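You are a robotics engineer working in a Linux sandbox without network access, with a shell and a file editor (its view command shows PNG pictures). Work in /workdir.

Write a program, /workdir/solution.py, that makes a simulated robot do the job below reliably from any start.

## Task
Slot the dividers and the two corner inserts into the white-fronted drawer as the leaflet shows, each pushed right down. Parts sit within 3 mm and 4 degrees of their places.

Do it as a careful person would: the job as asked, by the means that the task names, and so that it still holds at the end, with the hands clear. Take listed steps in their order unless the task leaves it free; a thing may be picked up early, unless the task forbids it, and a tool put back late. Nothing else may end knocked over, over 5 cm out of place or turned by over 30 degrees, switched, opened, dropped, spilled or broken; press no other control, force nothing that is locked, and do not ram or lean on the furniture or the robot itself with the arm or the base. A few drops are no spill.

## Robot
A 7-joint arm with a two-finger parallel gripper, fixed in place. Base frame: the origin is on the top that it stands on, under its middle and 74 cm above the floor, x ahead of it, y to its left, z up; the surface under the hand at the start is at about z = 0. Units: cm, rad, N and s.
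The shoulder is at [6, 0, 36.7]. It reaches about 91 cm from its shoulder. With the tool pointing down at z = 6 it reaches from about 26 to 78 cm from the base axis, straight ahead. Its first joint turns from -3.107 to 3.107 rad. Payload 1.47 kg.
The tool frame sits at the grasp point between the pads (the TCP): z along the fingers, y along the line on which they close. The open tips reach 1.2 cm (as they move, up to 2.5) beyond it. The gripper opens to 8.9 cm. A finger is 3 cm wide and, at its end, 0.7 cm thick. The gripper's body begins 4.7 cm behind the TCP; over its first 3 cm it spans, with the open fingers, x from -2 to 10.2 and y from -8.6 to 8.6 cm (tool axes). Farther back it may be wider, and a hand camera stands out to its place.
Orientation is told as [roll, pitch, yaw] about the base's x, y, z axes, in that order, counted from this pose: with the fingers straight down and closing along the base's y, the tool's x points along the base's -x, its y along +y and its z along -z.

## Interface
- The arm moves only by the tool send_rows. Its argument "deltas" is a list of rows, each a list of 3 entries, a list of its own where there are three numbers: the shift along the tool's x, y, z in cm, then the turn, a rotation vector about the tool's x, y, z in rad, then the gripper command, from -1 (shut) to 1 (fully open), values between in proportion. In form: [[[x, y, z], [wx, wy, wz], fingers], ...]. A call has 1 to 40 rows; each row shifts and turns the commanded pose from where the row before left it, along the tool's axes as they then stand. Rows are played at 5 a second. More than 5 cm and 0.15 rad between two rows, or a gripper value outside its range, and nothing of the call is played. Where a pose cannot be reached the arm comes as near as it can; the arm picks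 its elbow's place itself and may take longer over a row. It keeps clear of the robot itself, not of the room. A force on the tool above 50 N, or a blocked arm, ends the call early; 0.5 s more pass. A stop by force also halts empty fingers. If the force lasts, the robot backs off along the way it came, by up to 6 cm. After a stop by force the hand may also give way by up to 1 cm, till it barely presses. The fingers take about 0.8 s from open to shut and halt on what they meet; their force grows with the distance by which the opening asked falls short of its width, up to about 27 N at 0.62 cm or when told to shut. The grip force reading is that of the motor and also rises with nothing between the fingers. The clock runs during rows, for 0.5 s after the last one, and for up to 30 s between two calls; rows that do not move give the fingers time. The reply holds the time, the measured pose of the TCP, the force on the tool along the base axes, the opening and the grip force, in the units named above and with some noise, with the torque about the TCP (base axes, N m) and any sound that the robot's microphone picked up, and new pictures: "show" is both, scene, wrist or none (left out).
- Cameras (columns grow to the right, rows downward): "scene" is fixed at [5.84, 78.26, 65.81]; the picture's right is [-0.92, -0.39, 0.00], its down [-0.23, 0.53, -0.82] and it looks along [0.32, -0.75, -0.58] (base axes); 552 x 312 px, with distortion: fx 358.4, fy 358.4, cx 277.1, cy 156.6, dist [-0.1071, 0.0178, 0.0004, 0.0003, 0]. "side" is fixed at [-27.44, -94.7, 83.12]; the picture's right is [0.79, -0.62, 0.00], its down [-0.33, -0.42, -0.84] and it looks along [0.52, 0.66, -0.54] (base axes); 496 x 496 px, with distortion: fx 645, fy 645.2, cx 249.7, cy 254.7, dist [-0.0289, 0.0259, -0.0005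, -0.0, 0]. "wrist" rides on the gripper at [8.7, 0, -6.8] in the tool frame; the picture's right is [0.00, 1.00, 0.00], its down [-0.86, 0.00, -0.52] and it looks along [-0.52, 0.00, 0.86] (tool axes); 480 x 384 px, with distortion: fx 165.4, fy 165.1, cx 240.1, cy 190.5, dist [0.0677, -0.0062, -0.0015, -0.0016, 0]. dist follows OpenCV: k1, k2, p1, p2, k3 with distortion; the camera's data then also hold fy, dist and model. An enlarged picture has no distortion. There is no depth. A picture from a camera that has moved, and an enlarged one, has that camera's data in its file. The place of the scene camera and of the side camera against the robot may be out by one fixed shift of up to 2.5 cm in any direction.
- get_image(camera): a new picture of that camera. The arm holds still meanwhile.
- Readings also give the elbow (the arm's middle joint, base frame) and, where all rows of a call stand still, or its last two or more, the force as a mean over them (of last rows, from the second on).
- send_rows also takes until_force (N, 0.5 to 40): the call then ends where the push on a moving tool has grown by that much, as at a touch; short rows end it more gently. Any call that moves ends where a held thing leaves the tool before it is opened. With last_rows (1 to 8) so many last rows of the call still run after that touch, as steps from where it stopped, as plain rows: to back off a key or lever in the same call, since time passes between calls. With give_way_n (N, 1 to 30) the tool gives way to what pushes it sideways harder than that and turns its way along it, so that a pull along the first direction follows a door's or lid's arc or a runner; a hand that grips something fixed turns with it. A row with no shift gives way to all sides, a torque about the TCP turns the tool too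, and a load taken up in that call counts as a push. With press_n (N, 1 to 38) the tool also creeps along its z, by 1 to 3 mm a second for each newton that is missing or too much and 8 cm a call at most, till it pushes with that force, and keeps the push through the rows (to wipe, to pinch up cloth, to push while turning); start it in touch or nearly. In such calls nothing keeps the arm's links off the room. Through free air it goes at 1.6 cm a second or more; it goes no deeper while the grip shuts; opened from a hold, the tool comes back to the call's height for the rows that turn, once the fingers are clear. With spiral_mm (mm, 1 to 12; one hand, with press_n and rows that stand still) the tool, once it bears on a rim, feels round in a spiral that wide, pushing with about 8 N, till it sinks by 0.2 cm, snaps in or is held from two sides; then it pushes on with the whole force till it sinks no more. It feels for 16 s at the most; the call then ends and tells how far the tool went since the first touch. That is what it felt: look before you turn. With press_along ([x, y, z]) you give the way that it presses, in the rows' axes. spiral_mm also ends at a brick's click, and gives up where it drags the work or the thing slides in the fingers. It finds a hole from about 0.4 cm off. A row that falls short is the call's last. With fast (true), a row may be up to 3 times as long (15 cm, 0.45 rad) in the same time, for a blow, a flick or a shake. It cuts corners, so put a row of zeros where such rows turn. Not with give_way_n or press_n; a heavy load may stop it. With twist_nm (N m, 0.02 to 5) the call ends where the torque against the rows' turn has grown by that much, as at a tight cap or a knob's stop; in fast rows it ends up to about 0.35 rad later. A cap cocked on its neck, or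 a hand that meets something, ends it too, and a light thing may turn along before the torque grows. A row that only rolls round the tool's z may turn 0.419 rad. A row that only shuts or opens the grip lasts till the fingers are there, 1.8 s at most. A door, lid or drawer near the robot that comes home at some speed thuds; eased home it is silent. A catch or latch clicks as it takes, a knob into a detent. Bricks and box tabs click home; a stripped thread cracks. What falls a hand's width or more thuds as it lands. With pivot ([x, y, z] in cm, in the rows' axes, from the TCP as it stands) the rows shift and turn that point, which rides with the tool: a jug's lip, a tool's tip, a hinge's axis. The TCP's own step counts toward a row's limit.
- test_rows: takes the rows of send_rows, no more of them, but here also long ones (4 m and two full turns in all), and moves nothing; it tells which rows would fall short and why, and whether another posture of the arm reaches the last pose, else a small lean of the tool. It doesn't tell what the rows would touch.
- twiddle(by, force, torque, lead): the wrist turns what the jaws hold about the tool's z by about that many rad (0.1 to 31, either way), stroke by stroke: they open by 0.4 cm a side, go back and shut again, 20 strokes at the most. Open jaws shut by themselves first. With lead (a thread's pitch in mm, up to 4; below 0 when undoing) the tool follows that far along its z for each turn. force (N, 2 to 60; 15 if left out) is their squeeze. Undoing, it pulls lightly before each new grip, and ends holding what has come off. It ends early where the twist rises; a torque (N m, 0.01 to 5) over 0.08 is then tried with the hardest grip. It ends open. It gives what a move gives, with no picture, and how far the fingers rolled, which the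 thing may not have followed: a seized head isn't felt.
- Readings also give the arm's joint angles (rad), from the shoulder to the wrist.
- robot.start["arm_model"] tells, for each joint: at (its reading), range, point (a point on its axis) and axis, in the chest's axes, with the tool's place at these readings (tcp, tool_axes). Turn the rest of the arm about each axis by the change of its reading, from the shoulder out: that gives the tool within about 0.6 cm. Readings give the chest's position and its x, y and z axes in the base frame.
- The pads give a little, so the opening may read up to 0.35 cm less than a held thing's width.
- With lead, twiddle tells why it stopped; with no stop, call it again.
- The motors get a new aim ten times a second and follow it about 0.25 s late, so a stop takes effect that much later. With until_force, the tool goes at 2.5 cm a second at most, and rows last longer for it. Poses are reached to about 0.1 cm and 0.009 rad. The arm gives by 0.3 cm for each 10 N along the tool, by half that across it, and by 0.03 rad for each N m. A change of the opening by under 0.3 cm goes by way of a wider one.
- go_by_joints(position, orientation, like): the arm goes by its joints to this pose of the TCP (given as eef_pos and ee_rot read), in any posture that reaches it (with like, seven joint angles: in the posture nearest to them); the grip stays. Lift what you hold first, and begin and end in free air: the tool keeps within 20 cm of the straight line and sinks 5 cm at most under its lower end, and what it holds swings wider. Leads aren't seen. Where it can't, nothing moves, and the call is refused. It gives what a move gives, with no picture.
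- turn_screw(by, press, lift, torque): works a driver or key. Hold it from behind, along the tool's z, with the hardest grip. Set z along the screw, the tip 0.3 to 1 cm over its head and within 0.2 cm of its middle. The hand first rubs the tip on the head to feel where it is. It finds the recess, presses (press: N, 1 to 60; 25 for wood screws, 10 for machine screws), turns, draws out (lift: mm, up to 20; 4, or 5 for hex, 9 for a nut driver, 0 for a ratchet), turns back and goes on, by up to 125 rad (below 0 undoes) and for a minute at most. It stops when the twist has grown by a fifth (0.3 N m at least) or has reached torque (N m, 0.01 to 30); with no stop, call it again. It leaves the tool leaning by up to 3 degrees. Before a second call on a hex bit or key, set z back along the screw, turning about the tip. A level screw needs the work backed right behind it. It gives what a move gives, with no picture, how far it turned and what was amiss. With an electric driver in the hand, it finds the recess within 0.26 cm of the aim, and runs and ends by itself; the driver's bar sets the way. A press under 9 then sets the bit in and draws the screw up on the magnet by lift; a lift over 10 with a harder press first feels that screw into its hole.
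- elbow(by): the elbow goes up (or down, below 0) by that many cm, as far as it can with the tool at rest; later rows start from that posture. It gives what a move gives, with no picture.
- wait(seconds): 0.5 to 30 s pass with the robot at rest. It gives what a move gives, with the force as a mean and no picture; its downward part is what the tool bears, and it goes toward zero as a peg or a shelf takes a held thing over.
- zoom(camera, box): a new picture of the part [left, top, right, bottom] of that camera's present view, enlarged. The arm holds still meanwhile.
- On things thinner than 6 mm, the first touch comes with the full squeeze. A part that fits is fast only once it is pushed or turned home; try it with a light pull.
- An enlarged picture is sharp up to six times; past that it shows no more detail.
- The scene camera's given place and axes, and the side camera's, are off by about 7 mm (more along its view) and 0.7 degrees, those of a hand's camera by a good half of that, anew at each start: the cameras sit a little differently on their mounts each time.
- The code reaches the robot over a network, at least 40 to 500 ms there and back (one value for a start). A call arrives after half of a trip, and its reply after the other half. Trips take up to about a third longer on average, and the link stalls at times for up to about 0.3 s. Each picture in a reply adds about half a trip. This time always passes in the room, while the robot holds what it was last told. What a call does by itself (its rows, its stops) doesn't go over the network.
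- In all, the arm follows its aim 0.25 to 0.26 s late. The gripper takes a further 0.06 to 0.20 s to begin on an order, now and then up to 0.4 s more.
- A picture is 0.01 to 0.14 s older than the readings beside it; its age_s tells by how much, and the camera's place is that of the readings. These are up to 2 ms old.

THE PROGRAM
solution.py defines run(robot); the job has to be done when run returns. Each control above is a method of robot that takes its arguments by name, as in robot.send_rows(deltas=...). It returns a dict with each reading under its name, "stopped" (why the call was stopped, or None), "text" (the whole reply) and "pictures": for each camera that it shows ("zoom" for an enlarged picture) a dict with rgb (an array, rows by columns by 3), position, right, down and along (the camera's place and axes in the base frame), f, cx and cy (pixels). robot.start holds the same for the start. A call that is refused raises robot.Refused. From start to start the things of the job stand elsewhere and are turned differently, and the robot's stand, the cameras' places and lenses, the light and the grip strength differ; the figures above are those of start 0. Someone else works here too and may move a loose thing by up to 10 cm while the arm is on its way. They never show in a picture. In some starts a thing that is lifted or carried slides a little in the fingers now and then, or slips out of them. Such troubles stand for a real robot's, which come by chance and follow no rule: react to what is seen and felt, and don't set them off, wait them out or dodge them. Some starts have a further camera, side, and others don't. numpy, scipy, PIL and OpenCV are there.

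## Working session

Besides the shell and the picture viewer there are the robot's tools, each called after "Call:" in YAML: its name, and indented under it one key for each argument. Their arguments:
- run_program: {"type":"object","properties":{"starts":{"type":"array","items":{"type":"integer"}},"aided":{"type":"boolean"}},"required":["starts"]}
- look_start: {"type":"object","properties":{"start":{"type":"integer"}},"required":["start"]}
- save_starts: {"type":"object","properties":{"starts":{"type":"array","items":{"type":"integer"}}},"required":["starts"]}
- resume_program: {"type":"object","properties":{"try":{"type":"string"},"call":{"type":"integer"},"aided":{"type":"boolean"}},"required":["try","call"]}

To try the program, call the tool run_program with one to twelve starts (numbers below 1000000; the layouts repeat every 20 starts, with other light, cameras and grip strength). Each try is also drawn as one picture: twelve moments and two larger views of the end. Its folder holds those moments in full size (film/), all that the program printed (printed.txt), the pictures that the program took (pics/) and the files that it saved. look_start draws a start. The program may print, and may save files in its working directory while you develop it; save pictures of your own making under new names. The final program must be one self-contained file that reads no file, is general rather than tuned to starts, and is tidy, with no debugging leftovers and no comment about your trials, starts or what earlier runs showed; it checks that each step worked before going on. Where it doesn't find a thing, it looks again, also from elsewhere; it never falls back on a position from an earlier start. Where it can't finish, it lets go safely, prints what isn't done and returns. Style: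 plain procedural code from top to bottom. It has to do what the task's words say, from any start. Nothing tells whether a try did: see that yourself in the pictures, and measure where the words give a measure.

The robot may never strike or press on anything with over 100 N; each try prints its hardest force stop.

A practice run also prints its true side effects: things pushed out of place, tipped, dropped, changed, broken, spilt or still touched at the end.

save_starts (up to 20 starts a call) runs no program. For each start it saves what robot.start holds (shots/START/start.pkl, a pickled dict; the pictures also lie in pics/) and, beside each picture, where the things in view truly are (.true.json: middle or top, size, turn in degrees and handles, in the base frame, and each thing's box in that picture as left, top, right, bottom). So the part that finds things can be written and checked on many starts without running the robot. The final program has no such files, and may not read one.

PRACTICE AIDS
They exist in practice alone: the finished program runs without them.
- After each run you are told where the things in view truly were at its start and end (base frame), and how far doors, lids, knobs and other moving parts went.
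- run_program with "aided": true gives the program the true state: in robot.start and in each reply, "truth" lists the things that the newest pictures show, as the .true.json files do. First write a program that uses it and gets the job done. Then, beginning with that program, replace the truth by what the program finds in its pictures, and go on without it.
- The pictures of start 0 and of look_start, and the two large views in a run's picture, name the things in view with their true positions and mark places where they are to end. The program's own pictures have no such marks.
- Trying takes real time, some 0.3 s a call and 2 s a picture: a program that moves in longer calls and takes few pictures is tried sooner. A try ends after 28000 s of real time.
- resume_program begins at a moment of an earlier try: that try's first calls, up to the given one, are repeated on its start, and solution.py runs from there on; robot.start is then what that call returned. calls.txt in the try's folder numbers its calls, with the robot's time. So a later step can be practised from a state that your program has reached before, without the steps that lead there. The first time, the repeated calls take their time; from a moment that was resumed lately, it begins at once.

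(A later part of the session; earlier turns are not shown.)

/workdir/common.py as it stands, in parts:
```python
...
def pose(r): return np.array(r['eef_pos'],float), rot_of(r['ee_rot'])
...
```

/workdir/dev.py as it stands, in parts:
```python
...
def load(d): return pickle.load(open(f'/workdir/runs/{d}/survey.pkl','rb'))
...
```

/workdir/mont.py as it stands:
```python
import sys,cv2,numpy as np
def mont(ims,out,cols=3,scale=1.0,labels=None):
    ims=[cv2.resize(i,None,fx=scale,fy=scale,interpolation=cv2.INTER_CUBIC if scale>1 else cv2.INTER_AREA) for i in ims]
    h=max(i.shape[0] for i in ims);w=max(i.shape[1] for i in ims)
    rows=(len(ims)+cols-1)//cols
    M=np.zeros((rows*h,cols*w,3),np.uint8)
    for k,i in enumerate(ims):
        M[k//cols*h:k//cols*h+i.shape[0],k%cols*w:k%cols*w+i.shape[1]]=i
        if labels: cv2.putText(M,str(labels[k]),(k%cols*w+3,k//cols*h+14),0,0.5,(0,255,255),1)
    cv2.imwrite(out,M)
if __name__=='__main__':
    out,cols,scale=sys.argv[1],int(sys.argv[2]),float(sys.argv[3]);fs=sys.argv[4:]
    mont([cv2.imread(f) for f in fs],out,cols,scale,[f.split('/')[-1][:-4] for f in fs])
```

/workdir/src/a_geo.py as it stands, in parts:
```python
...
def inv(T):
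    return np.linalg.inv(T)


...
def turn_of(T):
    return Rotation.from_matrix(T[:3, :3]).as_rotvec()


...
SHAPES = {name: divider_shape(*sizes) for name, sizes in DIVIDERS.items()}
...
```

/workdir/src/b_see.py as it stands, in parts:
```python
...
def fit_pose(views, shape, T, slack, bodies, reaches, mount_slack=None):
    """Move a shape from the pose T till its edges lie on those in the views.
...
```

```bash
cd /workdir && cat src/a_geo.py src/b_see.py
```

```text
"""Fit the dividers and the corner inserts into the white-fronted drawer.

All things are found with the hand camera, by fitting models of the kit to its
pictures. Lengths are in cm. A pose is a 4 x 4 matrix. The drawer's frame has
its origin under the middle of the inside, on the board that it stands on, with
x away from the white front and z up.
"""
from functools import lru_cache
from itertools import islice

import cv2
import numpy as np
from scipy.ndimage import gaussian_filter1d, map_coordinates
from scipy.optimize import least_squares
from scipy.spatial.transform import Rotation

PI = np.pi
X, Y, Z = np.eye(3)

# The widest opening of the fingers, and heights at which the empty hand and a carried part clear all on the board.
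OPEN, ALOFT, CARRY_HEIGHT = 8.9, 16.0, 10.8

# The drawer, and about how high the top of its board is.
BOARD_TOP = 0.9
INNER_X, INNER_Y, WALL, RIM, FLOOR = 12.0, 15.0, 1.3, 7.0, 0.8
FRONT_X, FRONT_Y, FRONT_TOP = -15.0, 17.5, 8.2
PITCH_X, PITCH_Y, GROOVE, GROOVE_DEPTH = 6.0, 7.5, 0.68, 0.6

# The parts. A divider's x runs along it, away from the end that goes into the wall.
THICK, HEIGHT = 0.6, 5.5
CUP = np.array([6.8, 5.4, 6.2])
DIVIDERS = {  # length, places of the notches, edge that they open to, colour
    "lengthwise": (24.9, (-6.0, 0.0, 6.0), 1, "orange"),
    "long": (30.9, (-7.5, 0.0, 7.5), -1, "walnut"),
    "medium": (16.8, (-0.45, 7.05), -1, "walnut"),
    "short": (9.3, (3.3,), -1, "walnut"),
}

# Where along each part the fingers have room once it is in the drawer, the best place first.
HANDLES = {"lengthwise": (0.0, -4.0, 4.0), "long": (2.3, -2.3, 5.1), "medium": (1.9, -2.8, 4.7),
           "short": (-0.5, -2.0, 1.0), "teal": (0.0,), "white": (0.0,)}

# Brightness, warmth and redness, as sums of the logarithms of red, green and blue.
TONES = np.array([[1 / 3, 1 / 3, 1 / 3], [1, 0, -1], [1, -2, 1]])

# Tones against those of the board, in shade and in light: means, spreads, and how the warmth fades with brightness.
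COLOURS = [
    ("orange", (0.00, 0.32, -0.028), (0.24, 0.075, 0.033), 0.1),
    ("orange", (0.41, 0.20, -0.059), (0.14, 0.055, 0.024), 0.3),
    ("walnut", (-0.47, 0.03, 0.070), (0.20, 0.065, 0.022), 0.0),
    ("walnut", (-0.03, -0.01, 0.059), (0.16, 0.050, 0.016), 0.1),
    ("white", (0.38, -0.31, 0.000), (0.35, 0.065, 0.020), 0.1),
    ("teal", (-0.33, -0.79, -0.355), (0.33, 0.160, 0.120), 0.15),
    ("board", (-0.30, 0.00, 0.008), (0.20, 0.055, 0.016), 0.0),
    ("board", (0.10, 0.00, 0.000), (0.22, 0.035, 0.014), 0.0),
    ("maple", (0.10, 0.165, -0.105), (0.22, 0.050, 0.028), 0.0),
    ("maple", (0.48, -0.02, -0.088), (0.24, 0.055, 0.025), 0.24),
    ("other", (-0.20, -0.07, -0.040), (1.00, 0.300, 0.150), 0.0),
]

# The leaflet's steps in their order: part, x and y of its middle, turn of its x.
LEAFLET = [
    ("lengthwise", 0.0, -7.5, 0.0),
    ("lengthwise", 0.0, 0.0, 0.0),
    ("lengthwise", 0.0, 7.5, 0.0),
    ("long", 6.0, 0.0, PI / 2),
    ("medium", 0.0, 7.05, -PI / 2),
    ("medium", -6.0, -7.05, PI / 2),
    ("short", -6.0, 10.8, -PI / 2),
    ("short", 0.0, -10.8, PI / 2),
    ("teal", 9.15, -11.4, PI / 2),
    ("white", 9.15, 11.4, -PI / 2),
]


# ---------------------------------------------------------------- poses

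def pose(place=(0, 0, 0), turn=(0, 0, 0)):
    """Pose from a place and a rotation vector. Stacks of them give a stack."""
    place, turn = np.broadcast_arrays(np.asarray(place, float), np.asarray(turn, float))
    T = np.zeros(place.shape[:-1] + (4, 4))
    T[..., :3, :3] = Rotation.from_rotvec(turn.copy()).as_matrix()
    T[..., :3, 3] = place
    T[..., 3, 3] = 1
    return T


def frame(place, axes):
    """Pose from a place and three axes that may be rounded."""
    u, _, vt = np.linalg.svd(np.array(axes, float).T)
    T = pose(place)
    T[:3, :3] = u @ vt
    return T


def inv(T):
    return np.linalg.inv(T)


def carry(T, points):
    """Points given in the frame T, as seen from the frame that T is given in."""
    return np.asarray(points, float) @ np.swapaxes(T[..., :3, :3], -1, -2) + (
        T[:3, 3] if T.ndim == 2 else T[:, None, :3, 3])


def turn_of(T):
    return Rotation.from_matrix(T[:3, :3]).as_rotvec()


def unit(v):
    return v / (np.linalg.norm(v, axis=-1, keepdims=True) + 1e-12)


def raised(T, height):
    return pose(height * Z) @ T


def turned(T, turn):
    """The pose T turned where it is, by a rotation vector in the base frame."""
    return pose(T[:3, 3], turn) @ pose(-T[:3, 3]) @ T


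def tilt_of(T):
    """The angle between a frame's z and the vertical."""
    return np.arccos(np.clip(T[..., 2, 2], -1, 1))


def slant_of(tool):
    """The angle between the fingers and straight down."""
    return PI - tilt_of(tool)


def yaw_of(T):
    return np.arctan2(T[1, 0], T[0, 0])


def hand_pose(place, yaw=0.0, pitch=0.0, roll=0.0):
    """Fingers down, camera toward yaw. At a pitch of 0.54 the camera looks straight down."""
    yaw, pitch, roll = (np.multiply.outer(angle, axis) for angle, axis in ((yaw, Z), (pitch, Y), (roll, X)))
    return pose(place, yaw) @ pose(turn=PI * X) @ pose(turn=pitch) @ pose(turn=roll)


def backed(tool, distance):
    """The tool's pose drawn back along its fingers."""
    return tool @ pose(-distance * Z)


# ---------------------------------------------------------------- shapes

def edge(start, end, face=0 * Z, flank=0 * Z, bright=0 * Z):
    """An edge with, where they are known, the normals of its two faces and the way to its brighter side."""
    return np.array([start, end, face, flank, bright], float)


def sample_edges(edges, step=0.6):
    samples = []
    for a, b, *ways in edges:
        n = max(2, int(np.linalg.norm(b - a) / step))
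        samples += [(a + (b - a) * (k + 0.5) / n, unit(b - a), *ways) for k in range(n)]
    return dict(zip(("points", "along", "face", "flank", "bright"), np.array(samples).transpose(1, 0, 2)))


def box(corner, other):
    return np.minimum(corner, other), np.maximum(corner, other)


def fill_boxes(boxes, step):
    """Points spread evenly through boxes."""
    points = []
    for lo, hi in np.array(boxes, float):
        counts = np.maximum(np.rint((hi - lo) / step), 1).astype(int)
        points += [lo + (hi - lo) * (np.array(cell) + 0.5) / counts for cell in np.ndindex(*counts)]
    return np.array(points)


def cover_boxes(boxes, step):
    """Points spread over the faces of boxes."""
    points = []
    for lo, hi in boxes:
        lines = [np.linspace(a, b, 2 + int((b - a) / step)) for a, b in zip(lo, hi)]
        grid = np.stack(np.meshgrid(*lines), -1).reshape(-1, 3)
        points.append(grid[((grid == lo) | (grid == hi)).any(1)])
    return np.vstack(points)


def drawer_shape():
    a, b = INNER_X, INNER_Y
    edges = [edge([x, -16.5, FRONT_TOP], [x, 16.5, FRONT_TOP]) for x in (FRONT_X, -a - WALL)]
    edges.append(edge([a + WALL, -b, RIM], [a + WALL, b, RIM]))
    boxes = [box([FRONT_X, -FRONT_Y, 0], [-a - WALL, FRONT_Y, FRONT_TOP]), box([-a, -b, 0], [a, b, FLOOR])]
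    for s in (-1, 1):
        edges.append(edge([-a, s * (b + WALL), RIM], [a, s * (b + WALL), RIM], bright=-s * Y))
        for out, run, half, span, pitch in ((s * X, Y, a, b, PITCH_Y), (s * Y, X, b, a, PITCH_X)):
            stops = [-span - WALL, -pitch, 0, pitch, span + WALL]
            outer = (half + WALL) * out + RIM * Z
            boxes.append(box((half + GROOVE_DEPTH) * out + stops[0] * run, outer + stops[-1] * run))
            for u0, u1 in zip(stops, stops[1:]):
                boxes.append(box(half * out + (u0 + GROOVE / 2) * run, outer + (u1 - GROOVE / 2) * run))
                edges.append(edge(half * out + (max(u0, -span) + 0.8) * run + RIM * Z,
                                  half * out + (min(u1, span) - 0.8) * run + RIM * Z))
            for u in stops[1:-1]:
                for e in (-1, 1):
                    foot = half * out + (u + e * GROOVE / 2) * run
                    edges.append(edge(foot + 1.6 * Z, foot + 6.0 * Z, bright=e * run))
    return dict(sample_edges(edges), boxes=np.array(boxes), colour="maple", cup=False)


def divider_shape(length, notches, side, colour):
    a, t, h, c, n = length / 2, THICK / 2, HEIGHT / 2, 0.3, GROOVE / 2
    outline = [(a - c, h), (a, h - c), (a, c - h), (a - c, -h), (c - a, -h), (-a, c - h), (-a, h - c), (c - a, h)]
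    for u in notches:
        outline += [(u - n - 0.18, h), (u - n, h - 0.4), (u - n, 0), (u + n, 0), (u + n, h - 0.4), (u + n + 0.18, h)]
    edges = []
    for (u0, v0), (u1, v1) in zip(outline, outline[1:] + outline[:1]):
        edges.append(edge([u0, -t, side * v0], [u0, t, side * v0]))
        if np.hypot(u1 - u0, v1 - v0) > 0.75 or v0 == v1 == 0:
            out = np.array([v0 - v1, 0, side * (u1 - u0)])
            edges += [edge([u0, y, side * v0], [u1, y, side * v1], y * Y, out) for y in (-t, t)]
    stops = [-a - n, *notches, a + n]
    boxes = [box([-a, -t, 0], [a, t, -side * h])]
    boxes += [box([u0 + n, -t, 0], [u1 - n, t, side * h]) for u0, u1 in zip(stops, stops[1:])]
    return dict(sample_edges(edges, 0.5), boxes=np.array(boxes), body=fill_boxes(boxes, 1.6),
                half=np.array([a, t, h]), colour=colour, cup=False)


def cup_shape(colour):
    """An insert: a cup with round corners that is narrower at its foot."""
    a, b, h = CUP / 2
    wall, taper = 0.25, 0.27
    edges, boxes = [], [box([0.4 - a, 0.4 - b, -h], [a - 0.4, b - 0.4, wall - h])]
    for out, run, half, span in ((X, Y, a, b), (-X, Y, a, b), (Y, X, b, a), (-Y, X, b, a)):
        for inset, z, flank, bright in ((0, h, out, 0 * Z), (wall, h, -out, out), (taper, -h, out, 0 * Z)):
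            middle, reach = (half - inset) * out + z * Z, (span - inset - 0.55) * run
            edges.append(edge(middle - reach, middle + reach, z * Z, flank, bright))
        beside = np.cross(Z, out)
        corner = (half - 0.13) * out + (span - 0.13) * beside
        edges.append(edge(corner + h * Z, corner - taper * (out + beside) - h * Z, out, beside))
        for inset, z in ((0.1, h), (0.3, -h)):
            reach = (span - inset - 0.3) * run
            boxes.append(box((half - inset) * out - reach, (half - inset - 0.15) * out + reach + z * Z))
    return dict(sample_edges(edges, 0.4), boxes=np.array(boxes), body=fill_boxes(boxes, 2.2),
                half=CUP / 2, colour=colour, cup=True)


SHAPES = {name: divider_shape(*sizes) for name, sizes in DIVIDERS.items()}
SHAPES.update(drawer=drawer_shape(), teal=cup_shape("teal"), white=cup_shape("white"))


def tip_reach(opening):
    """How far the fingertips stand beyond the TCP."""
    return np.sqrt(5.5 ** 2 - (opening / 2 - 0.9) ** 2) - 3.0


def hand_boxes(opening):
    """The wrist, the gripper, its camera, its knuckles and its fingers as boxes in the tool's frame."""
    y, z = opening / 2, tip_reach(opening)
    swing = 0.45 + np.arcsin((y - 0.9) / 5.5)
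    out = 3.6 + 5.6 * np.sin(swing)
    boxes = [([-4.2, -5.8, -30.0], [4.2, 5.8, -9.0]), ([-2.2, -5.4, -9.0], [2.2, 5.4, -4.7]),
             ([6.9, -1.6, -10.5], [11.8, 1.6, -6.2]), ([-1.1, -out, -9.0], [1.1, out, 5.6 * np.cos(swing) - 8.6])]
    for lo, hi in (([-1.55, y, z - 4.0], [1.55, y + 0.72, z]), ([-0.95, y, z - 4.0], [0.95, y + 1.3, z - 1.1]),
                   ([-1.6, y, z - 5.0], [1.6, y + 1.8, z - 3.9]), ([-1.6, y, z - 8.0], [1.6, y + 4.1, z - 5.0])):
        boxes += [(lo, hi), ([lo[0], -hi[1], lo[2]], [hi[0], -lo[1], hi[2]])]
    return np.array(boxes, float)


@lru_cache
def hand_points(opening):
    boxes = hand_boxes(opening)
    return np.vstack([cover_boxes(boxes[:1], 2.0), cover_boxes(boxes[1:4], 1.0), cover_boxes(boxes[4:], 0.75)])


def clearance(points, bodies, far=1.0):
    """About how far each point is from the bodies (pose, boxes), up to far. It is below 0 inside them."""
    flat = points.reshape(-1, 3)
    gap, (x, y, z) = np.full(len(flat), far), flat.T.copy()
    for T, boxes in bodies:
        lo, hi = boxes[:, 0].min(0), boxes[:, 1].max(0)
        middle, reach = carry(T, (lo + hi) / 2), np.abs(T[:3, :3]) @ ((hi - lo) / 2 + far)
        beside = (abs(x - middle[0]) < reach[0]) & (abs(y - middle[1]) < reach[1])
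        near = np.flatnonzero(beside & (z < middle[2] + reach[2]))
        if len(near):
            local = carry(inv(T), flat[near]).T.copy()
            gaps = [np.maximum(lo[:, None] - local, local - hi[:, None]).max(0) for lo, hi in boxes]
            gap[near] = np.minimum(gap[near], np.min(gaps, 0))
    return gap.reshape(points.shape[:-1])


def ray_entry(eye, rays, T, boxes, shrink=0.0):
    """At what multiple of each ray it first enters one of the boxes of a body at T (inf if never)."""
    start = carry(inv(T), eye)
    rays = rays @ T[:3, :3]
    rays = np.where(np.abs(rays) < 1e-9, 1e-9, rays)

    def span(lo, hi, some):
        t0, t1 = (lo + shrink - start) / some, (hi - shrink - start) / some
        return np.minimum(t0, t1).max(1), np.maximum(t0, t1).min(1)

    near, far = span(boxes[:, 0].min(0), boxes[:, 1].max(0), rays)
    index = np.flatnonzero((near < far) & (far > 0))
    first = np.full(len(rays), np.inf)
    for lo, hi in boxes:
        near, far = span(lo, hi, rays[index])
        first[index] = np.where((near < far) & (near > 0), np.minimum(first[index], near), first[index])
    return first


# ---------------------------------------------------------------- pictures

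def tool_of(reply):
    turn = Rotation.from_euler("xyz", reply["ee_rot"]).as_rotvec()
    return pose(reply["eef_pos"], turn) @ pose(turn=PI * Y)


def make_view(picture, reply, mount):
    """A hand camera picture with its geometry. mount corrects the camera's given pose."""
    given = frame(picture["position"], [picture["right"], picture["down"], picture["along"]])
    image = np.asarray(picture["rgb"], np.float32)
    return dict(image=image[:len(image) // 2 * 2, :len(image[0]) // 2 * 2], given=given, camera=given @ mount,
                tool=tool_of(reply), opening=reply["opening"],
                f=np.array([picture["f"], picture.get("fy", picture["f"])]),
                centre=np.array([picture["cx"], picture["cy"]]), dist=picture.get("dist", np.zeros(5)))


def project(view, points, camera=None):
    """Pixels and depths of points in the base frame."""
    camera = view["camera"] if camera is None else camera
    q = (points - camera[:3, 3]) @ camera[:3, :3]
    depth = np.maximum(q[..., 2], 1e-3)
    x, y = q[..., 0] / depth, q[..., 1] / depth
    k1, k2, p1, p2, _ = view["dist"]
    r2 = np.minimum(x * x + y * y, 5)
    gain = 1 + k1 * r2 + k2 * r2 * r2
    flat = np.stack([x * gain + 2 * p1 * x * y + p2 * (r2 + 2 * x * x),
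                     y * gain + p1 * (r2 + 2 * y * y) + 2 * p2 * x * y], -1)
    return flat * view["f"] + view["centre"], depth


def in_sight(view, points, bodies):
    """Which points are hidden neither by the bodies (pose, boxes) nor by the hand."""
    eye = view["camera"][:3, 3]
    seen = ray_entry(eye, points - eye, view["tool"], hand_boxes(view["opening"]), -0.1) > 1
    for T, boxes in bodies:
        seen &= ray_entry(eye, points - eye, T, boxes, 0.04) > 1
    return seen


def shows(view, shape, T, stride=1):
    """Which of a shape's edge points face this camera. A cup's round edges show only as outlines."""
    rays = (view["camera"][:3, 3] - T[..., :3, 3])[..., None, :] @ T[..., :3, :3] - shape["points"][::stride]
    face, flank = ((rays * shape[key][::stride]).sum(-1) >= 0 for key in ("face", "flank"))
    return face != flank if shape["cup"] else face | flank


def find_edges(view, shape, T, bodies, reach):
    """Look for the shape's edges up to reach pixels from where the pose T puts them.

    Gives the numbers of the edge points in sight, the pixels found for them, the
    edges' normals in the picture and their strengths (0 where there is none).
    """
    points = carry(T, shape["points"])
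    pixels, depth = project(view, points)
    along = project(view, points + 0.01 * shape["along"] @ T[:3, :3].T)[0] - pixels
    height, width = view["image"].shape[:2]
    usable = (depth > 1) & np.all((pixels > reach + 3) & (pixels < np.array([width, height]) - reach - 4), 1)
    usable &= np.linalg.norm(along, axis=1) * depth / view["f"][0] > 0.003
    index = np.flatnonzero(usable & shows(view, shape, T))
    index = index[in_sight(view, points[index], bodies + [(T, shape["boxes"])])]
    pixels, along = pixels[index], unit(along[index])
    normal = along[:, ::-1] * [-1, 1]
    toward = project(view, points[index] + 0.01 * shape["bright"][index] @ T[:3, :3].T)[0] - pixels
    sign = np.sign((toward * normal).sum(1))[:, None]
    steps = np.arange(-reach - 1, reach + 1.01, 0.25)
    spots = (pixels[:, None, None] + steps[:, None] * normal[:, None, None]
             + np.array([-1, 0, 1])[:, None, None] * along[:, None, None])
    profile = np.stack([map_coordinates(view["image"][..., c], [spots[..., 1], spots[..., 0]], order=1).mean(1)
                        for c in range(3)], -1)
    slope = 4 * gaussian_filter1d(profile, 2.5, axis=1, order=1)[:, 3:-3]
    slope /= 20 + profile.mean((1, 2), keepdims=True)
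    steps = steps[3:-3]
    size = np.sqrt((slope ** 2).mean(2))
    size = np.where(sign * slope.sum(2) < 0, 0, size)
    peak = (size[:, 1:-1] >= size[:, :-2]) & (size[:, 1:-1] > size[:, 2:])
    k = 1 + np.argmax(peak * size[:, 1:-1] / (1 + (steps[1:-1] / reach) ** 2), 1)
    a, b, c = (size[np.arange(len(k)), k + d] for d in (-1, 0, 1))
    offset = steps[k] + 0.125 * (a - c) / np.minimum(a - 2 * b + c, -1e-9)
    return index, pixels + offset[:, None] * normal, normal, b * peak.any(1)


def fit_pose(views, shape, T, slack, bodies, reaches, mount_slack=None):
    """Move a shape from the pose T till its edges lie on those in the views.

    slack tells how far it may shift and turn along its own axes. With
    mount_slack the camera's mount is fitted too. Gives the pose and the share
    of the edges in sight that were matched.
    """
    slack = np.concatenate([slack, np.zeros(6) if mount_slack is None else mount_slack])
    free = slack > 0
    start, cameras, x, share = T, [view["camera"] for view in views], np.zeros(12), 0.0

    def unpack(values):
        x[free] = values
        return start @ pose(x[:3], x[3:6]), pose(x[6:9], x[9:])

    def misses(values):
        body, mount = unpack(values)
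        points = carry(body, shape["points"])
        return np.concatenate([((project(view, points[index], camera @ mount)[0] - pixels) * normal).sum(1) * weight
                               for view, camera, (index, pixels, normal, weight) in zip(views, cameras, found)]
                              + [0.3 * values / slack[free]])

    for reach in reaches:
        found = [find_edges(view, shape, T, bodies, reach) for view in views]
        found = [(index, pixels, normal, np.clip(size / 0.04 - 0.25, 0, 1)) for index, pixels, normal, size in found]
        result = least_squares(misses, x[free], loss="cauchy", f_scale=0.2 * reach, x_scale=slack[free], max_nfev=25)
        T, mount = unpack(result.x)
        for view, camera in zip(views, cameras):
            view["camera"] = camera @ mount
        weights = np.concatenate([weight for _, _, _, weight in found])
        share = np.sum((np.abs(result.fun[:len(weights)]) < 0.7 * weights) & (weights > 0.2)) / (len(weights) + 10)
    return T, share


def depth_map(view, T, boxes, shrink=0.0):
    """The depth of a body at every second pixel of a view (inf where it isn't seen)."""
    height, width = view["image"].shape[:2]
    if "rays" not in view:
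        pixels = np.stack(np.meshgrid(np.arange(0.5, width, 2), np.arange(0.5, height, 2)), -1).reshape(-1, 1, 2)
        flat = cv2.undistortPoints((pixels - view["centre"]) / view["f"], np.eye(3), np.array(view["dist"], float))
        view["rays"] = np.insert(flat[:, 0], 2, 1, axis=1)
    camera = view["camera"]
    return ray_entry(camera[:3, 3], view["rays"] @ camera[:3, :3].T, T, boxes, shrink).reshape(height // 2, width // 2)
```

```bash
cd /workdir && cat t56.py; ls t5*.py; cat t54.py; cat dev.py
```

```text
from dev import *
import re
out=[]
for f in sorted(glob.glob('runs/02[3-9]_*/log.pkl')+glob.glob('runs/03*/log.pkl')):
    d=f.split('/')[1]
    if d.startswith(('025','027')): continue
    L=pickle.load(open(f,'rb'))
    idx=[k for k,r in enumerate(L) if r['call']=='note' and 'cup in hand' in r['text']]
    if not idx: continue
    c=f'runs/{d}/cal.pkl'
    if not os.path.exists(c):
        _,V=load_log(d);D,M=calib(V);pickle.dump((D,M,None),open(c,'wb'))
    D,M,_=pickle.load(open(c,'rb'))
    for k in idx:
        r=next(L[j] for j in range(k,0,-1) if L[j].get('pictures'))
        p=dict(r['pictures']['wrist']);p['rgb']=cv2.imdecode(p['rgb'],1);v=make_view(p,r,M);v['image']=v['image'].astype(np.uint8)
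        t=min((t for t in things(r) if t['name']=='corner insert'),key=lambda t:np.linalg.norm(np.array(t['centre'])-r['eef_pos']))
        err=np.array(re.search(r'err \[(.*?)\]',L[k-1]['text']).group(1).split(),float)
        T=v['tool']@pose(turn=PI*X);T[:3,3]=t['centre']
        out.append(dict(run=d,view=v,true=T,err=err,tilt=t['tilt'],kind='white' if T[1,3]>D[1,3] else 'teal',D=D))
pickle.dump(out,open('inhand.pkl','wb'));print(len(out))
ims=[]
for c in [c for c in out if c['run'] in('029_start85','029_start84','030_start90')]:
    v=c['view'];im=canvas(v,2);draw(im,v,SHAPES[c['kind']],c['true']);ims.append(im[200:640,280:680])
cv2.imwrite('v/inhand.png',np.vstack([np.hstack(ims[:3]),np.hstack(ims[3:6])]))
t5.py
t50.py
t51.py
t52.py
t53.py
t54.py
t55.py
t56.py
import pickle,glob,numpy as np
for f in sorted(glob.glob('runs/02[239]*/log.pkl')+glob.glob('runs/03*/log.pkl')):
    L=pickle.load(open(f,'rb'))
    R=[r for r in L if 'joint angles' in r and r['call']=='send_rows' and r['joint angles'][3]>3.0 and r['eef_pos'][2]<10]
    if R:
        r=max(R,key=lambda r:r['joint angles'][3]);print(f[5:16],r['eef_pos'],np.round(r['joint angles'],2),sum('blocked' in (r['stopped'] or '') for r in R))
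print(pickle.load(open('shots/0/start.pkl','rb'))['arm_model'])
import numpy as np,pickle,cv2,glob,os,time,sys
for f in sorted(glob.glob('/workdir/src/[a-z]_*.py')): exec(compile(open(f).read(),f,'exec'))
from mont import mont
np.set_printoptions(precision=3,suppress=True,linewidth=190)
def rgb_of(v): return v['image'].astype(np.uint8)
def canvas(v,scale=2): return cv2.resize(np.ascontiguousarray(rgb_of(v)[:,:,::-1]),None,fx=scale,fy=scale,interpolation=cv2.INTER_CUBIC)
def dots(im,uv,scale,col,r=12):
    for u in uv:
        if np.abs(u).max()<2000: cv2.circle(im,tuple(np.round(((u+0.5)*scale-0.5)*16).astype(int)),r,col,-1,cv2.LINE_AA,4)
def draw(im,v,shape,T,bodies=[],col=(0,255,0),scale=2):
    P=carry(T,shape['points']);uv,z=project(v,P);ok=(z>1)&in_sight(v,P,bodies+[(T,shape['boxes'])]);dots(im,uv[ok],scale,col)
def draw_boxes(im,v,T,boxes,col=(255,0,255),scale=2):
    for lo,hi in boxes:
        c=np.array([[a,b,d] for a in (lo[0],hi[0]) for b in (lo[1],hi[1]) for d in (lo[2],hi[2])])
        for i in range(8):
            for k in (1,2,4):
                if not i&k:
                    uv,z=project(v,carry(T,np.linspace(c[i],c[i|k],25)));dots(im,uv[z>0.7],scale,col,9)
def things(r):
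    t=r.get('truth') or [];return t['things'] if isinstance(t,dict) else t
def load(d): return pickle.load(open(f'/workdir/runs/{d}/survey.pkl','rb'))
def ypr(T): return np.degrees(Rotation.from_matrix(T[:3,:3]).as_euler('ZYX'))
KIND={'lengthwise divider':'lengthwise','long cross divider':'long','medium cross divider':'medium','short cross divider':'short'}
def true_parts(r,yc):
    out=[]
    for t in things(r):
        if t['name'] in KIND: out.append((KIND[t['name']],pose(t['centre'],np.radians(t['yaw'])*Z),t))
        if t['name']=='corner insert': out.append(('white' if t['centre'][1]>yc else 'teal',pose(t['centre'],np.radians(t['yaw'])*Z),t))
    return out
def load_log(d,limit=9):
    L=pickle.load(open(f'/workdir/runs/{d}/log.pkl','rb'));out=[]
    for r in L:
        if len(out)<limit and r.get('pictures') and ('wrist' in r['pictures'] or 'zoom' in r['pictures']):
            p=dict(r['pictures'].get('wrist') or r['pictures']['zoom']);p['rgb']=cv2.imdecode(p['rgb'],1)
            v=make_view(p,r,np.eye(4));v['r']=r;v['time']=r['time'];out.append(v)
    return L,out
def calib(V,n=9):
    rng=np.random.default_rng(0)
    D,sh=search_drawer(V[0],rng);D=pose([D[0,3],D[1,3],BOARD_TOP],turn_of(D)*Z)
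    D,sh=fit_pose(V[:n],SHAPES['drawer'],D,[1,1,.3,0,0,.05],[],[12,8,5,3,2,1.5],[.5,.5,.5,.01,.01,.01])
    M=inv(V[0]['given'])@V[0]['camera']
    for v in V: v['camera']=v['given']@M
    return D,M
def note(*a,case=None): print(*a)
def terr(job,part,T): return 'at %s ypr %s'%(T[:3,3].round(1),ypr(T).round().astype(int))
def load_cal(d):
    L,V=load_log(d);f=f'/workdir/runs/{d}/cal.pkl'
    if not os.path.exists(f):
        D,M=calib(V);pickle.dump((D,M,None),open(f,'wb'))
    D,M,maple=pickle.load(open(f,'rb'))
    for v in V: v['camera']=v['given']@M
    return L,V,D,maple
def light_of(d):
    f=f'/workdir/runs/{d}/light.pkl'
    if not os.path.exists(f):
        L,V,D,_=load_cal(d);pickle.dump(board_tones(V[:9],D),open(f,'wb'))
    return pickle.load(open(f,'rb'))
```

```bash
cd /workdir && cat > t57.py <<'E'
from dev import *
C=pickle.load(open('inhand.pkl','rb'))
for c in C:
    v=c['view'];v['image']=v['image'].astype(np.float32);sh=SHAPES[c['kind']]
    N=pose(c['err'])@c['true']
    def rep(fit):
        g=inv(c['true'])@fit[0];return '%.2f x%+.2f z%+.2f p%+.0f'%(fit[1],g[0,3],g[2,3],np.degrees(turn_of(g)[1]))
    old=max((fit_pose([v],sh,N@pose(s*X),[0.3,0,0.3,0,0.05,0],[],[10,6,3,2]) for s in (0,-1,1,-2,2,-3,3)),key=lambda f:f[1])
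    tight=fit_pose([v],sh,N,[0.1,0,0.1,0,0.01,0],[],[3,2])
    mid=max((fit_pose([v],sh,N@pose(s*X),[0.3,0,0.1,0,0.01,0],[],[6,3,2]) for s in np.arange(-3,3.1,0.5)),key=lambda f:f[1])
    g=inv(c['true'])@N
    print(c['run'],c['kind'].ljust(5),'tilt %2.0f nom x%+.2f z%+.2f |'%(c['tilt'],g[0,3],g[2,3]),rep(old),'|',rep(tight),'|',rep(mid))
E
OMP_NUM_THREADS=1 timeout 500 python3 t57.py
```

```text
026_start60 teal  tilt  0 nom x+0.04 z+0.07 | 0.56 x+0.02 z-0.12 p-0 | 0.57 x+0.01 z-0.13 p-0 | 0.57 x+0.01 z-0.13 p-0
026_start60 white tilt  2 nom x+0.04 z+0.05 | 0.59 x+0.05 z+0.02 p+1 | 0.59 x+0.05 z+0.02 p+1 | 0.61 x+0.26 z+0.61 p-1
026_start62 teal  tilt  0 nom x+0.01 z+0.10 | 0.76 x-0.17 z-0.04 p-0 | 0.72 x-0.16 z-0.04 p-0 | 0.76 x-0.17 z-0.04 p-0
026_start62 white tilt  1 nom x+0.03 z+0.10 | 0.67 x+0.05 z+0.09 p+1 | 0.65 x+0.05 z+0.08 p+1 | 0.67 x+0.05 z+0.09 p+1
026_start64 teal  tilt  0 nom x-0.01 z+0.06 | 0.67 x-0.02 z-0.02 p-0 | 0.60 x-0.04 z-0.03 p-0 | 0.64 x-0.02 z-0.02 p-0
026_start64 white tilt  1 nom x-0.00 z+0.11 | 0.58 x+0.07 z+0.09 p-1 | 0.58 x+0.07 z+0.09 p-1 | 0.58 x+0.07 z+0.09 p-1
026_start65 teal  tilt  0 nom x+0.00 z+0.08 | 0.81 x-0.14 z-0.05 p+0 | 0.81 x-0.14 z-0.05 p+0 | 0.81 x-0.14 z-0.05 p+0
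026_start65 white tilt  1 nom x+0.01 z-0.00 | 0.60 x+0.00 z+0.06 p+1 | 0.60 x+0.00 z+0.06 p+1 | 0.60 x+0.00 z+0.06 p+1
026_start67 teal  tilt  1 nom x-0.06 z+0.08 | 0.74 x-0.10 z+0.03 p-0 | 0.74 x-0.10 z+0.03 p-0 | 0.74 x-0.10 z+0.03 p-0
026_start67 white tilt  1 nom x+0.08 z+0.04 | 0.53 x+0.13 z+0.11 p+0 | 0.53 x+0.13 z+0.11 p+0 | 0.55 x+0.09 z+0.44 p-4
029_start80 teal  tilt  0 nom x+0.12 z-0.01 | 0.68 x+0.06 z-0.07 p-1 | 0.67 x+0.06 z-0.07 p-1 | 0.68 x+0.05 z-0.07 p-1
029_start80 white tilt  0 nom x-0.00 z+0.06 | 0.53 x+0.05 z+0.05 p+0 | 0.53 x+0.05 z+0.05 p+0 | 0.53 x+0.05 z+0.05 p+0
029_start81 teal  tilt  0 nom x+0.08 z+0.11 | 0.58 x-0.09 z-0.03 p-0 | 0.58 x-0.08 z-0.03 p-0 | 0.58 x-0.09 z-0.03 p-0
029_start81 white tilt  0 nom x+0.05 z+0.10 | 0.49 x+0.15 z+0.15 p-0 | 0.52 x+0.08 z+0.11 p-0 | 0.52 x+0.08 z+0.11 p-0
029_start82 teal  tilt  0 nom x+0.01 z+0.13 | 0.56 x+0.18 z+0.45 p+1 | 0.56 x-0.02 z-0.04 p-0 | 0.56 x-0.02 z-0.04 p-0
029_start82 white tilt  0 nom x+0.13 z+0.09 | 0.63 x+0.09 z+0.17 p-0 | 0.63 x+0.09 z+0.17 p-0 | 0.63 x+0.09 z+0.16 p-0
029_start83 teal  tilt  0 nom x+0.11 z+0.14 | 0.54 x-0.04 z-0.01 p-0 | 0.54 x-0.04 z-0.01 p-0 | 0.54 x-0.04 z-0.02 p-0
029_start83 white tilt  0 nom x+0.02 z+0.07 | 0.57 x+0.03 z+0.15 p-0 | 0.57 x+0.03 z+0.15 p-0 | 0.60 x+0.16 z+0.63 p-2
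029_start84 teal  tilt  0 nom x+0.02 z+0.03 | 0.61 x-0.10 z-0.09 p-0 | 0.58 x-0.10 z-0.08 p-0 | 0.62 x-0.11 z-0.09 p-0
029_start84 white tilt  0 nom x+0.04 z+0.08 | 0.53 x+0.01 z+0.11 p+0 | 0.53 x+0.01 z+0.11 p+0 | 0.53 x+0.01 z+0.11 p+0
029_start85 teal  tilt  0 nom x+0.05 z-0.09 | 0.58 x+0.05 z+0.01 p+0 | 0.58 x+0.05 z+0.01 p+0 | 0.58 x+0.05 z+0.01 p+0
029_start85 white tilt  0 nom x-0.02 z+0.03 | 0.51 x+0.28 z+0.92 p-3 | 0.49 x+0.05 z+0.12 p-0 | 0.49 x+0.05 z+0.12 p-0
030_start86 teal  tilt  0 nom x+0.03 z+0.06 | 0.71 x-0.02 z+0.02 p+0 | 0.71 x-0.02 z+0.02 p+0 | 0.71 x-0.02 z+0.02 p+0
030_start86 white tilt  0 nom x+0.06 z+0.10 | 0.55 x+0.11 z+0.54 p-4 | 0.49 x+0.05 z+0.08 p+0 | 0.56 x+0.12 z+0.52 p-4
030_start87 teal  tilt  0 nom x-0.00 z-0.26 | 0.49 x-0.16 z-0.06 p-0 | 0.54 x+0.07 z-0.11 p-3 | 0.53 x+0.07 z-0.11 p-3
030_start87 white tilt  0 nom x-0.06 z+0.05 | 0.64 x+0.01 z+0.05 p-0 | 0.64 x+0.01 z+0.05 p-0 | 0.64 x+0.01 z+0.05 p-0
030_start88 teal  tilt  0 nom x+0.05 z+0.01 | 0.69 x-0.11 z-0.14 p-1 | 0.69 x-0.11 z-0.13 p-1 | 0.71 x-0.11 z-0.14 p-1
030_start88 white tilt  0 nom x-0.02 z+0.02 | 0.60 x+0.02 z+0.05 p+0 | 0.60 x+0.02 z+0.05 p+0 | 0.60 x+0.02 z+0.05 p+0
030_start89 teal  tilt  0 nom x-0.05 z+0.04 | 0.58 x-0.12 z-0.04 p-0 | 0.60 x-0.12 z-0.04 p-0 | 0.60 x-0.12 z-0.04 p-0
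030_start89 white tilt  0 nom x+0.10 z+0.02 | 0.64 x+0.13 z+0.07 p-0 | 0.64 x+0.13 z+0.07 p-0 | 0.64 x+0.13 z+0.07 p-0
030_start90 teal  tilt  0 nom x-0.04 z+0.09 | 0.78 x-0.10 z-0.01 p-0 | 0.77 x-0.10 z-0.01 p-0 | 0.78 x-0.10 z-0.01 p-0
030_start90 white tilt  0 nom x-0.02 z+0.04 | 0.51 x+0.01 z+0.08 p-0 | 0.50 x+0.01 z+0.08 p-0 | 0.53 x+0.02 z+0.08 p-0
030_start91 teal  tilt  0 nom x+0.09 z+0.06 | 0.64 x+0.14 z+0.30 p+1 | 0.63 x+0.08 z+0.09 p-0 | 0.64 x+0.14 z+0.30 p+1
030_start91 white tilt  0 nom x-0.01 z+0.08 | 0.52 x+0.00 z+0.03 p+0 | 0.52 x+0.00 z+0.03 p+0 | 0.52 x+0.15 z+0.47 p-2
030_start92 teal  tilt  0 nom x-0.00 z+0.04 | 0.74 x-0.13 z-0.15 p-0 | 0.76 x-0.13 z-0.15 p-0 | 0.74 x-0.13 z-0.15 p-0
030_start92 white tilt  1 nom x+0.03 z+0.04 | 0.56 x+0.00 z+0.03 p+1 | 0.57 x+0.00 z+0.03 p+1 | 0.57 x+0.00 z+0.03 p+1
030_start93 teal  tilt  0 nom x+0.07 z+0.08 | 0.59 x-0.12 z+0.01 p-0 | 0.59 x-0.12 z+0.01 p-0 | 0.61 x-0.12 z+0.01 p-0
030_start93 white tilt  0 nom x+0.04 z+0.02 | 0.59 x+0.16 z+0.07 p-0 | 0.61 x+0.16 z+0.07 p-0 | 0.59 x+0.16 z+0.07 p-0
030_start94 teal  tilt  0 nom x+0.10 z+0.09 | 0.51 x+0.09 z+0.56 p-4 | 0.50 x-0.01 z-0.02 p-0 | 0.58 x+0.18 z+0.45 p+1
030_start94 white tilt  0 nom x+0.10 z-0.00 | 0.63 x+0.32 z+0.78 p-3 | 0.51 x+0.09 z+0.02 p-0 | 0.62 x+0.32 z+0.78 p-3
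030_start95 teal  tilt  0 nom x+0.00 z+0.07 | 0.76 x-0.07 z-0.05 p+0 | 0.76 x-0.07 z-0.04 p-0 | 0.76 x-0.07 z-0.05 p+0
030_start95 white tilt  0 nom x+0.03 z+0.01 | 0.62 x+0.13 z+0.05 p-0 | 0.59 x+0.12 z+0.05 p-0 | 0.61 x+0.12 z+0.05 p-0
030_start96 teal  tilt  0 nom x+0.06 z-0.82 | 0.55 x+0.04 z-0.07 p-1 | 0.36 x+0.19 z-0.43 p-3 | 0.59 x+0.01 z-0.03 p-0
030_start96 white tilt  0 nom x-0.02 z-0.54 | 0.62 x+0.01 z+0.01 p-0 | 0.34 x+0.06 z-0.46 p-0 | 0.62 x+0.01 z+0.01 p-0
030_start97 teal  tilt  0 nom x+0.12 z+0.10 | 0.53 x+0.23 z+0.86 p-5 | 0.55 x+0.02 z-0.05 p-0 | 0.55 x+0.02 z-0.05 p-0
030_start97 white tilt  0 nom x+0.03 z+0.04 | 0.60 x+0.06 z+0.08 p-0 | 0.60 x+0.06 z+0.08 p-0 | 0.68 x+0.16 z-0.01 p-2
```

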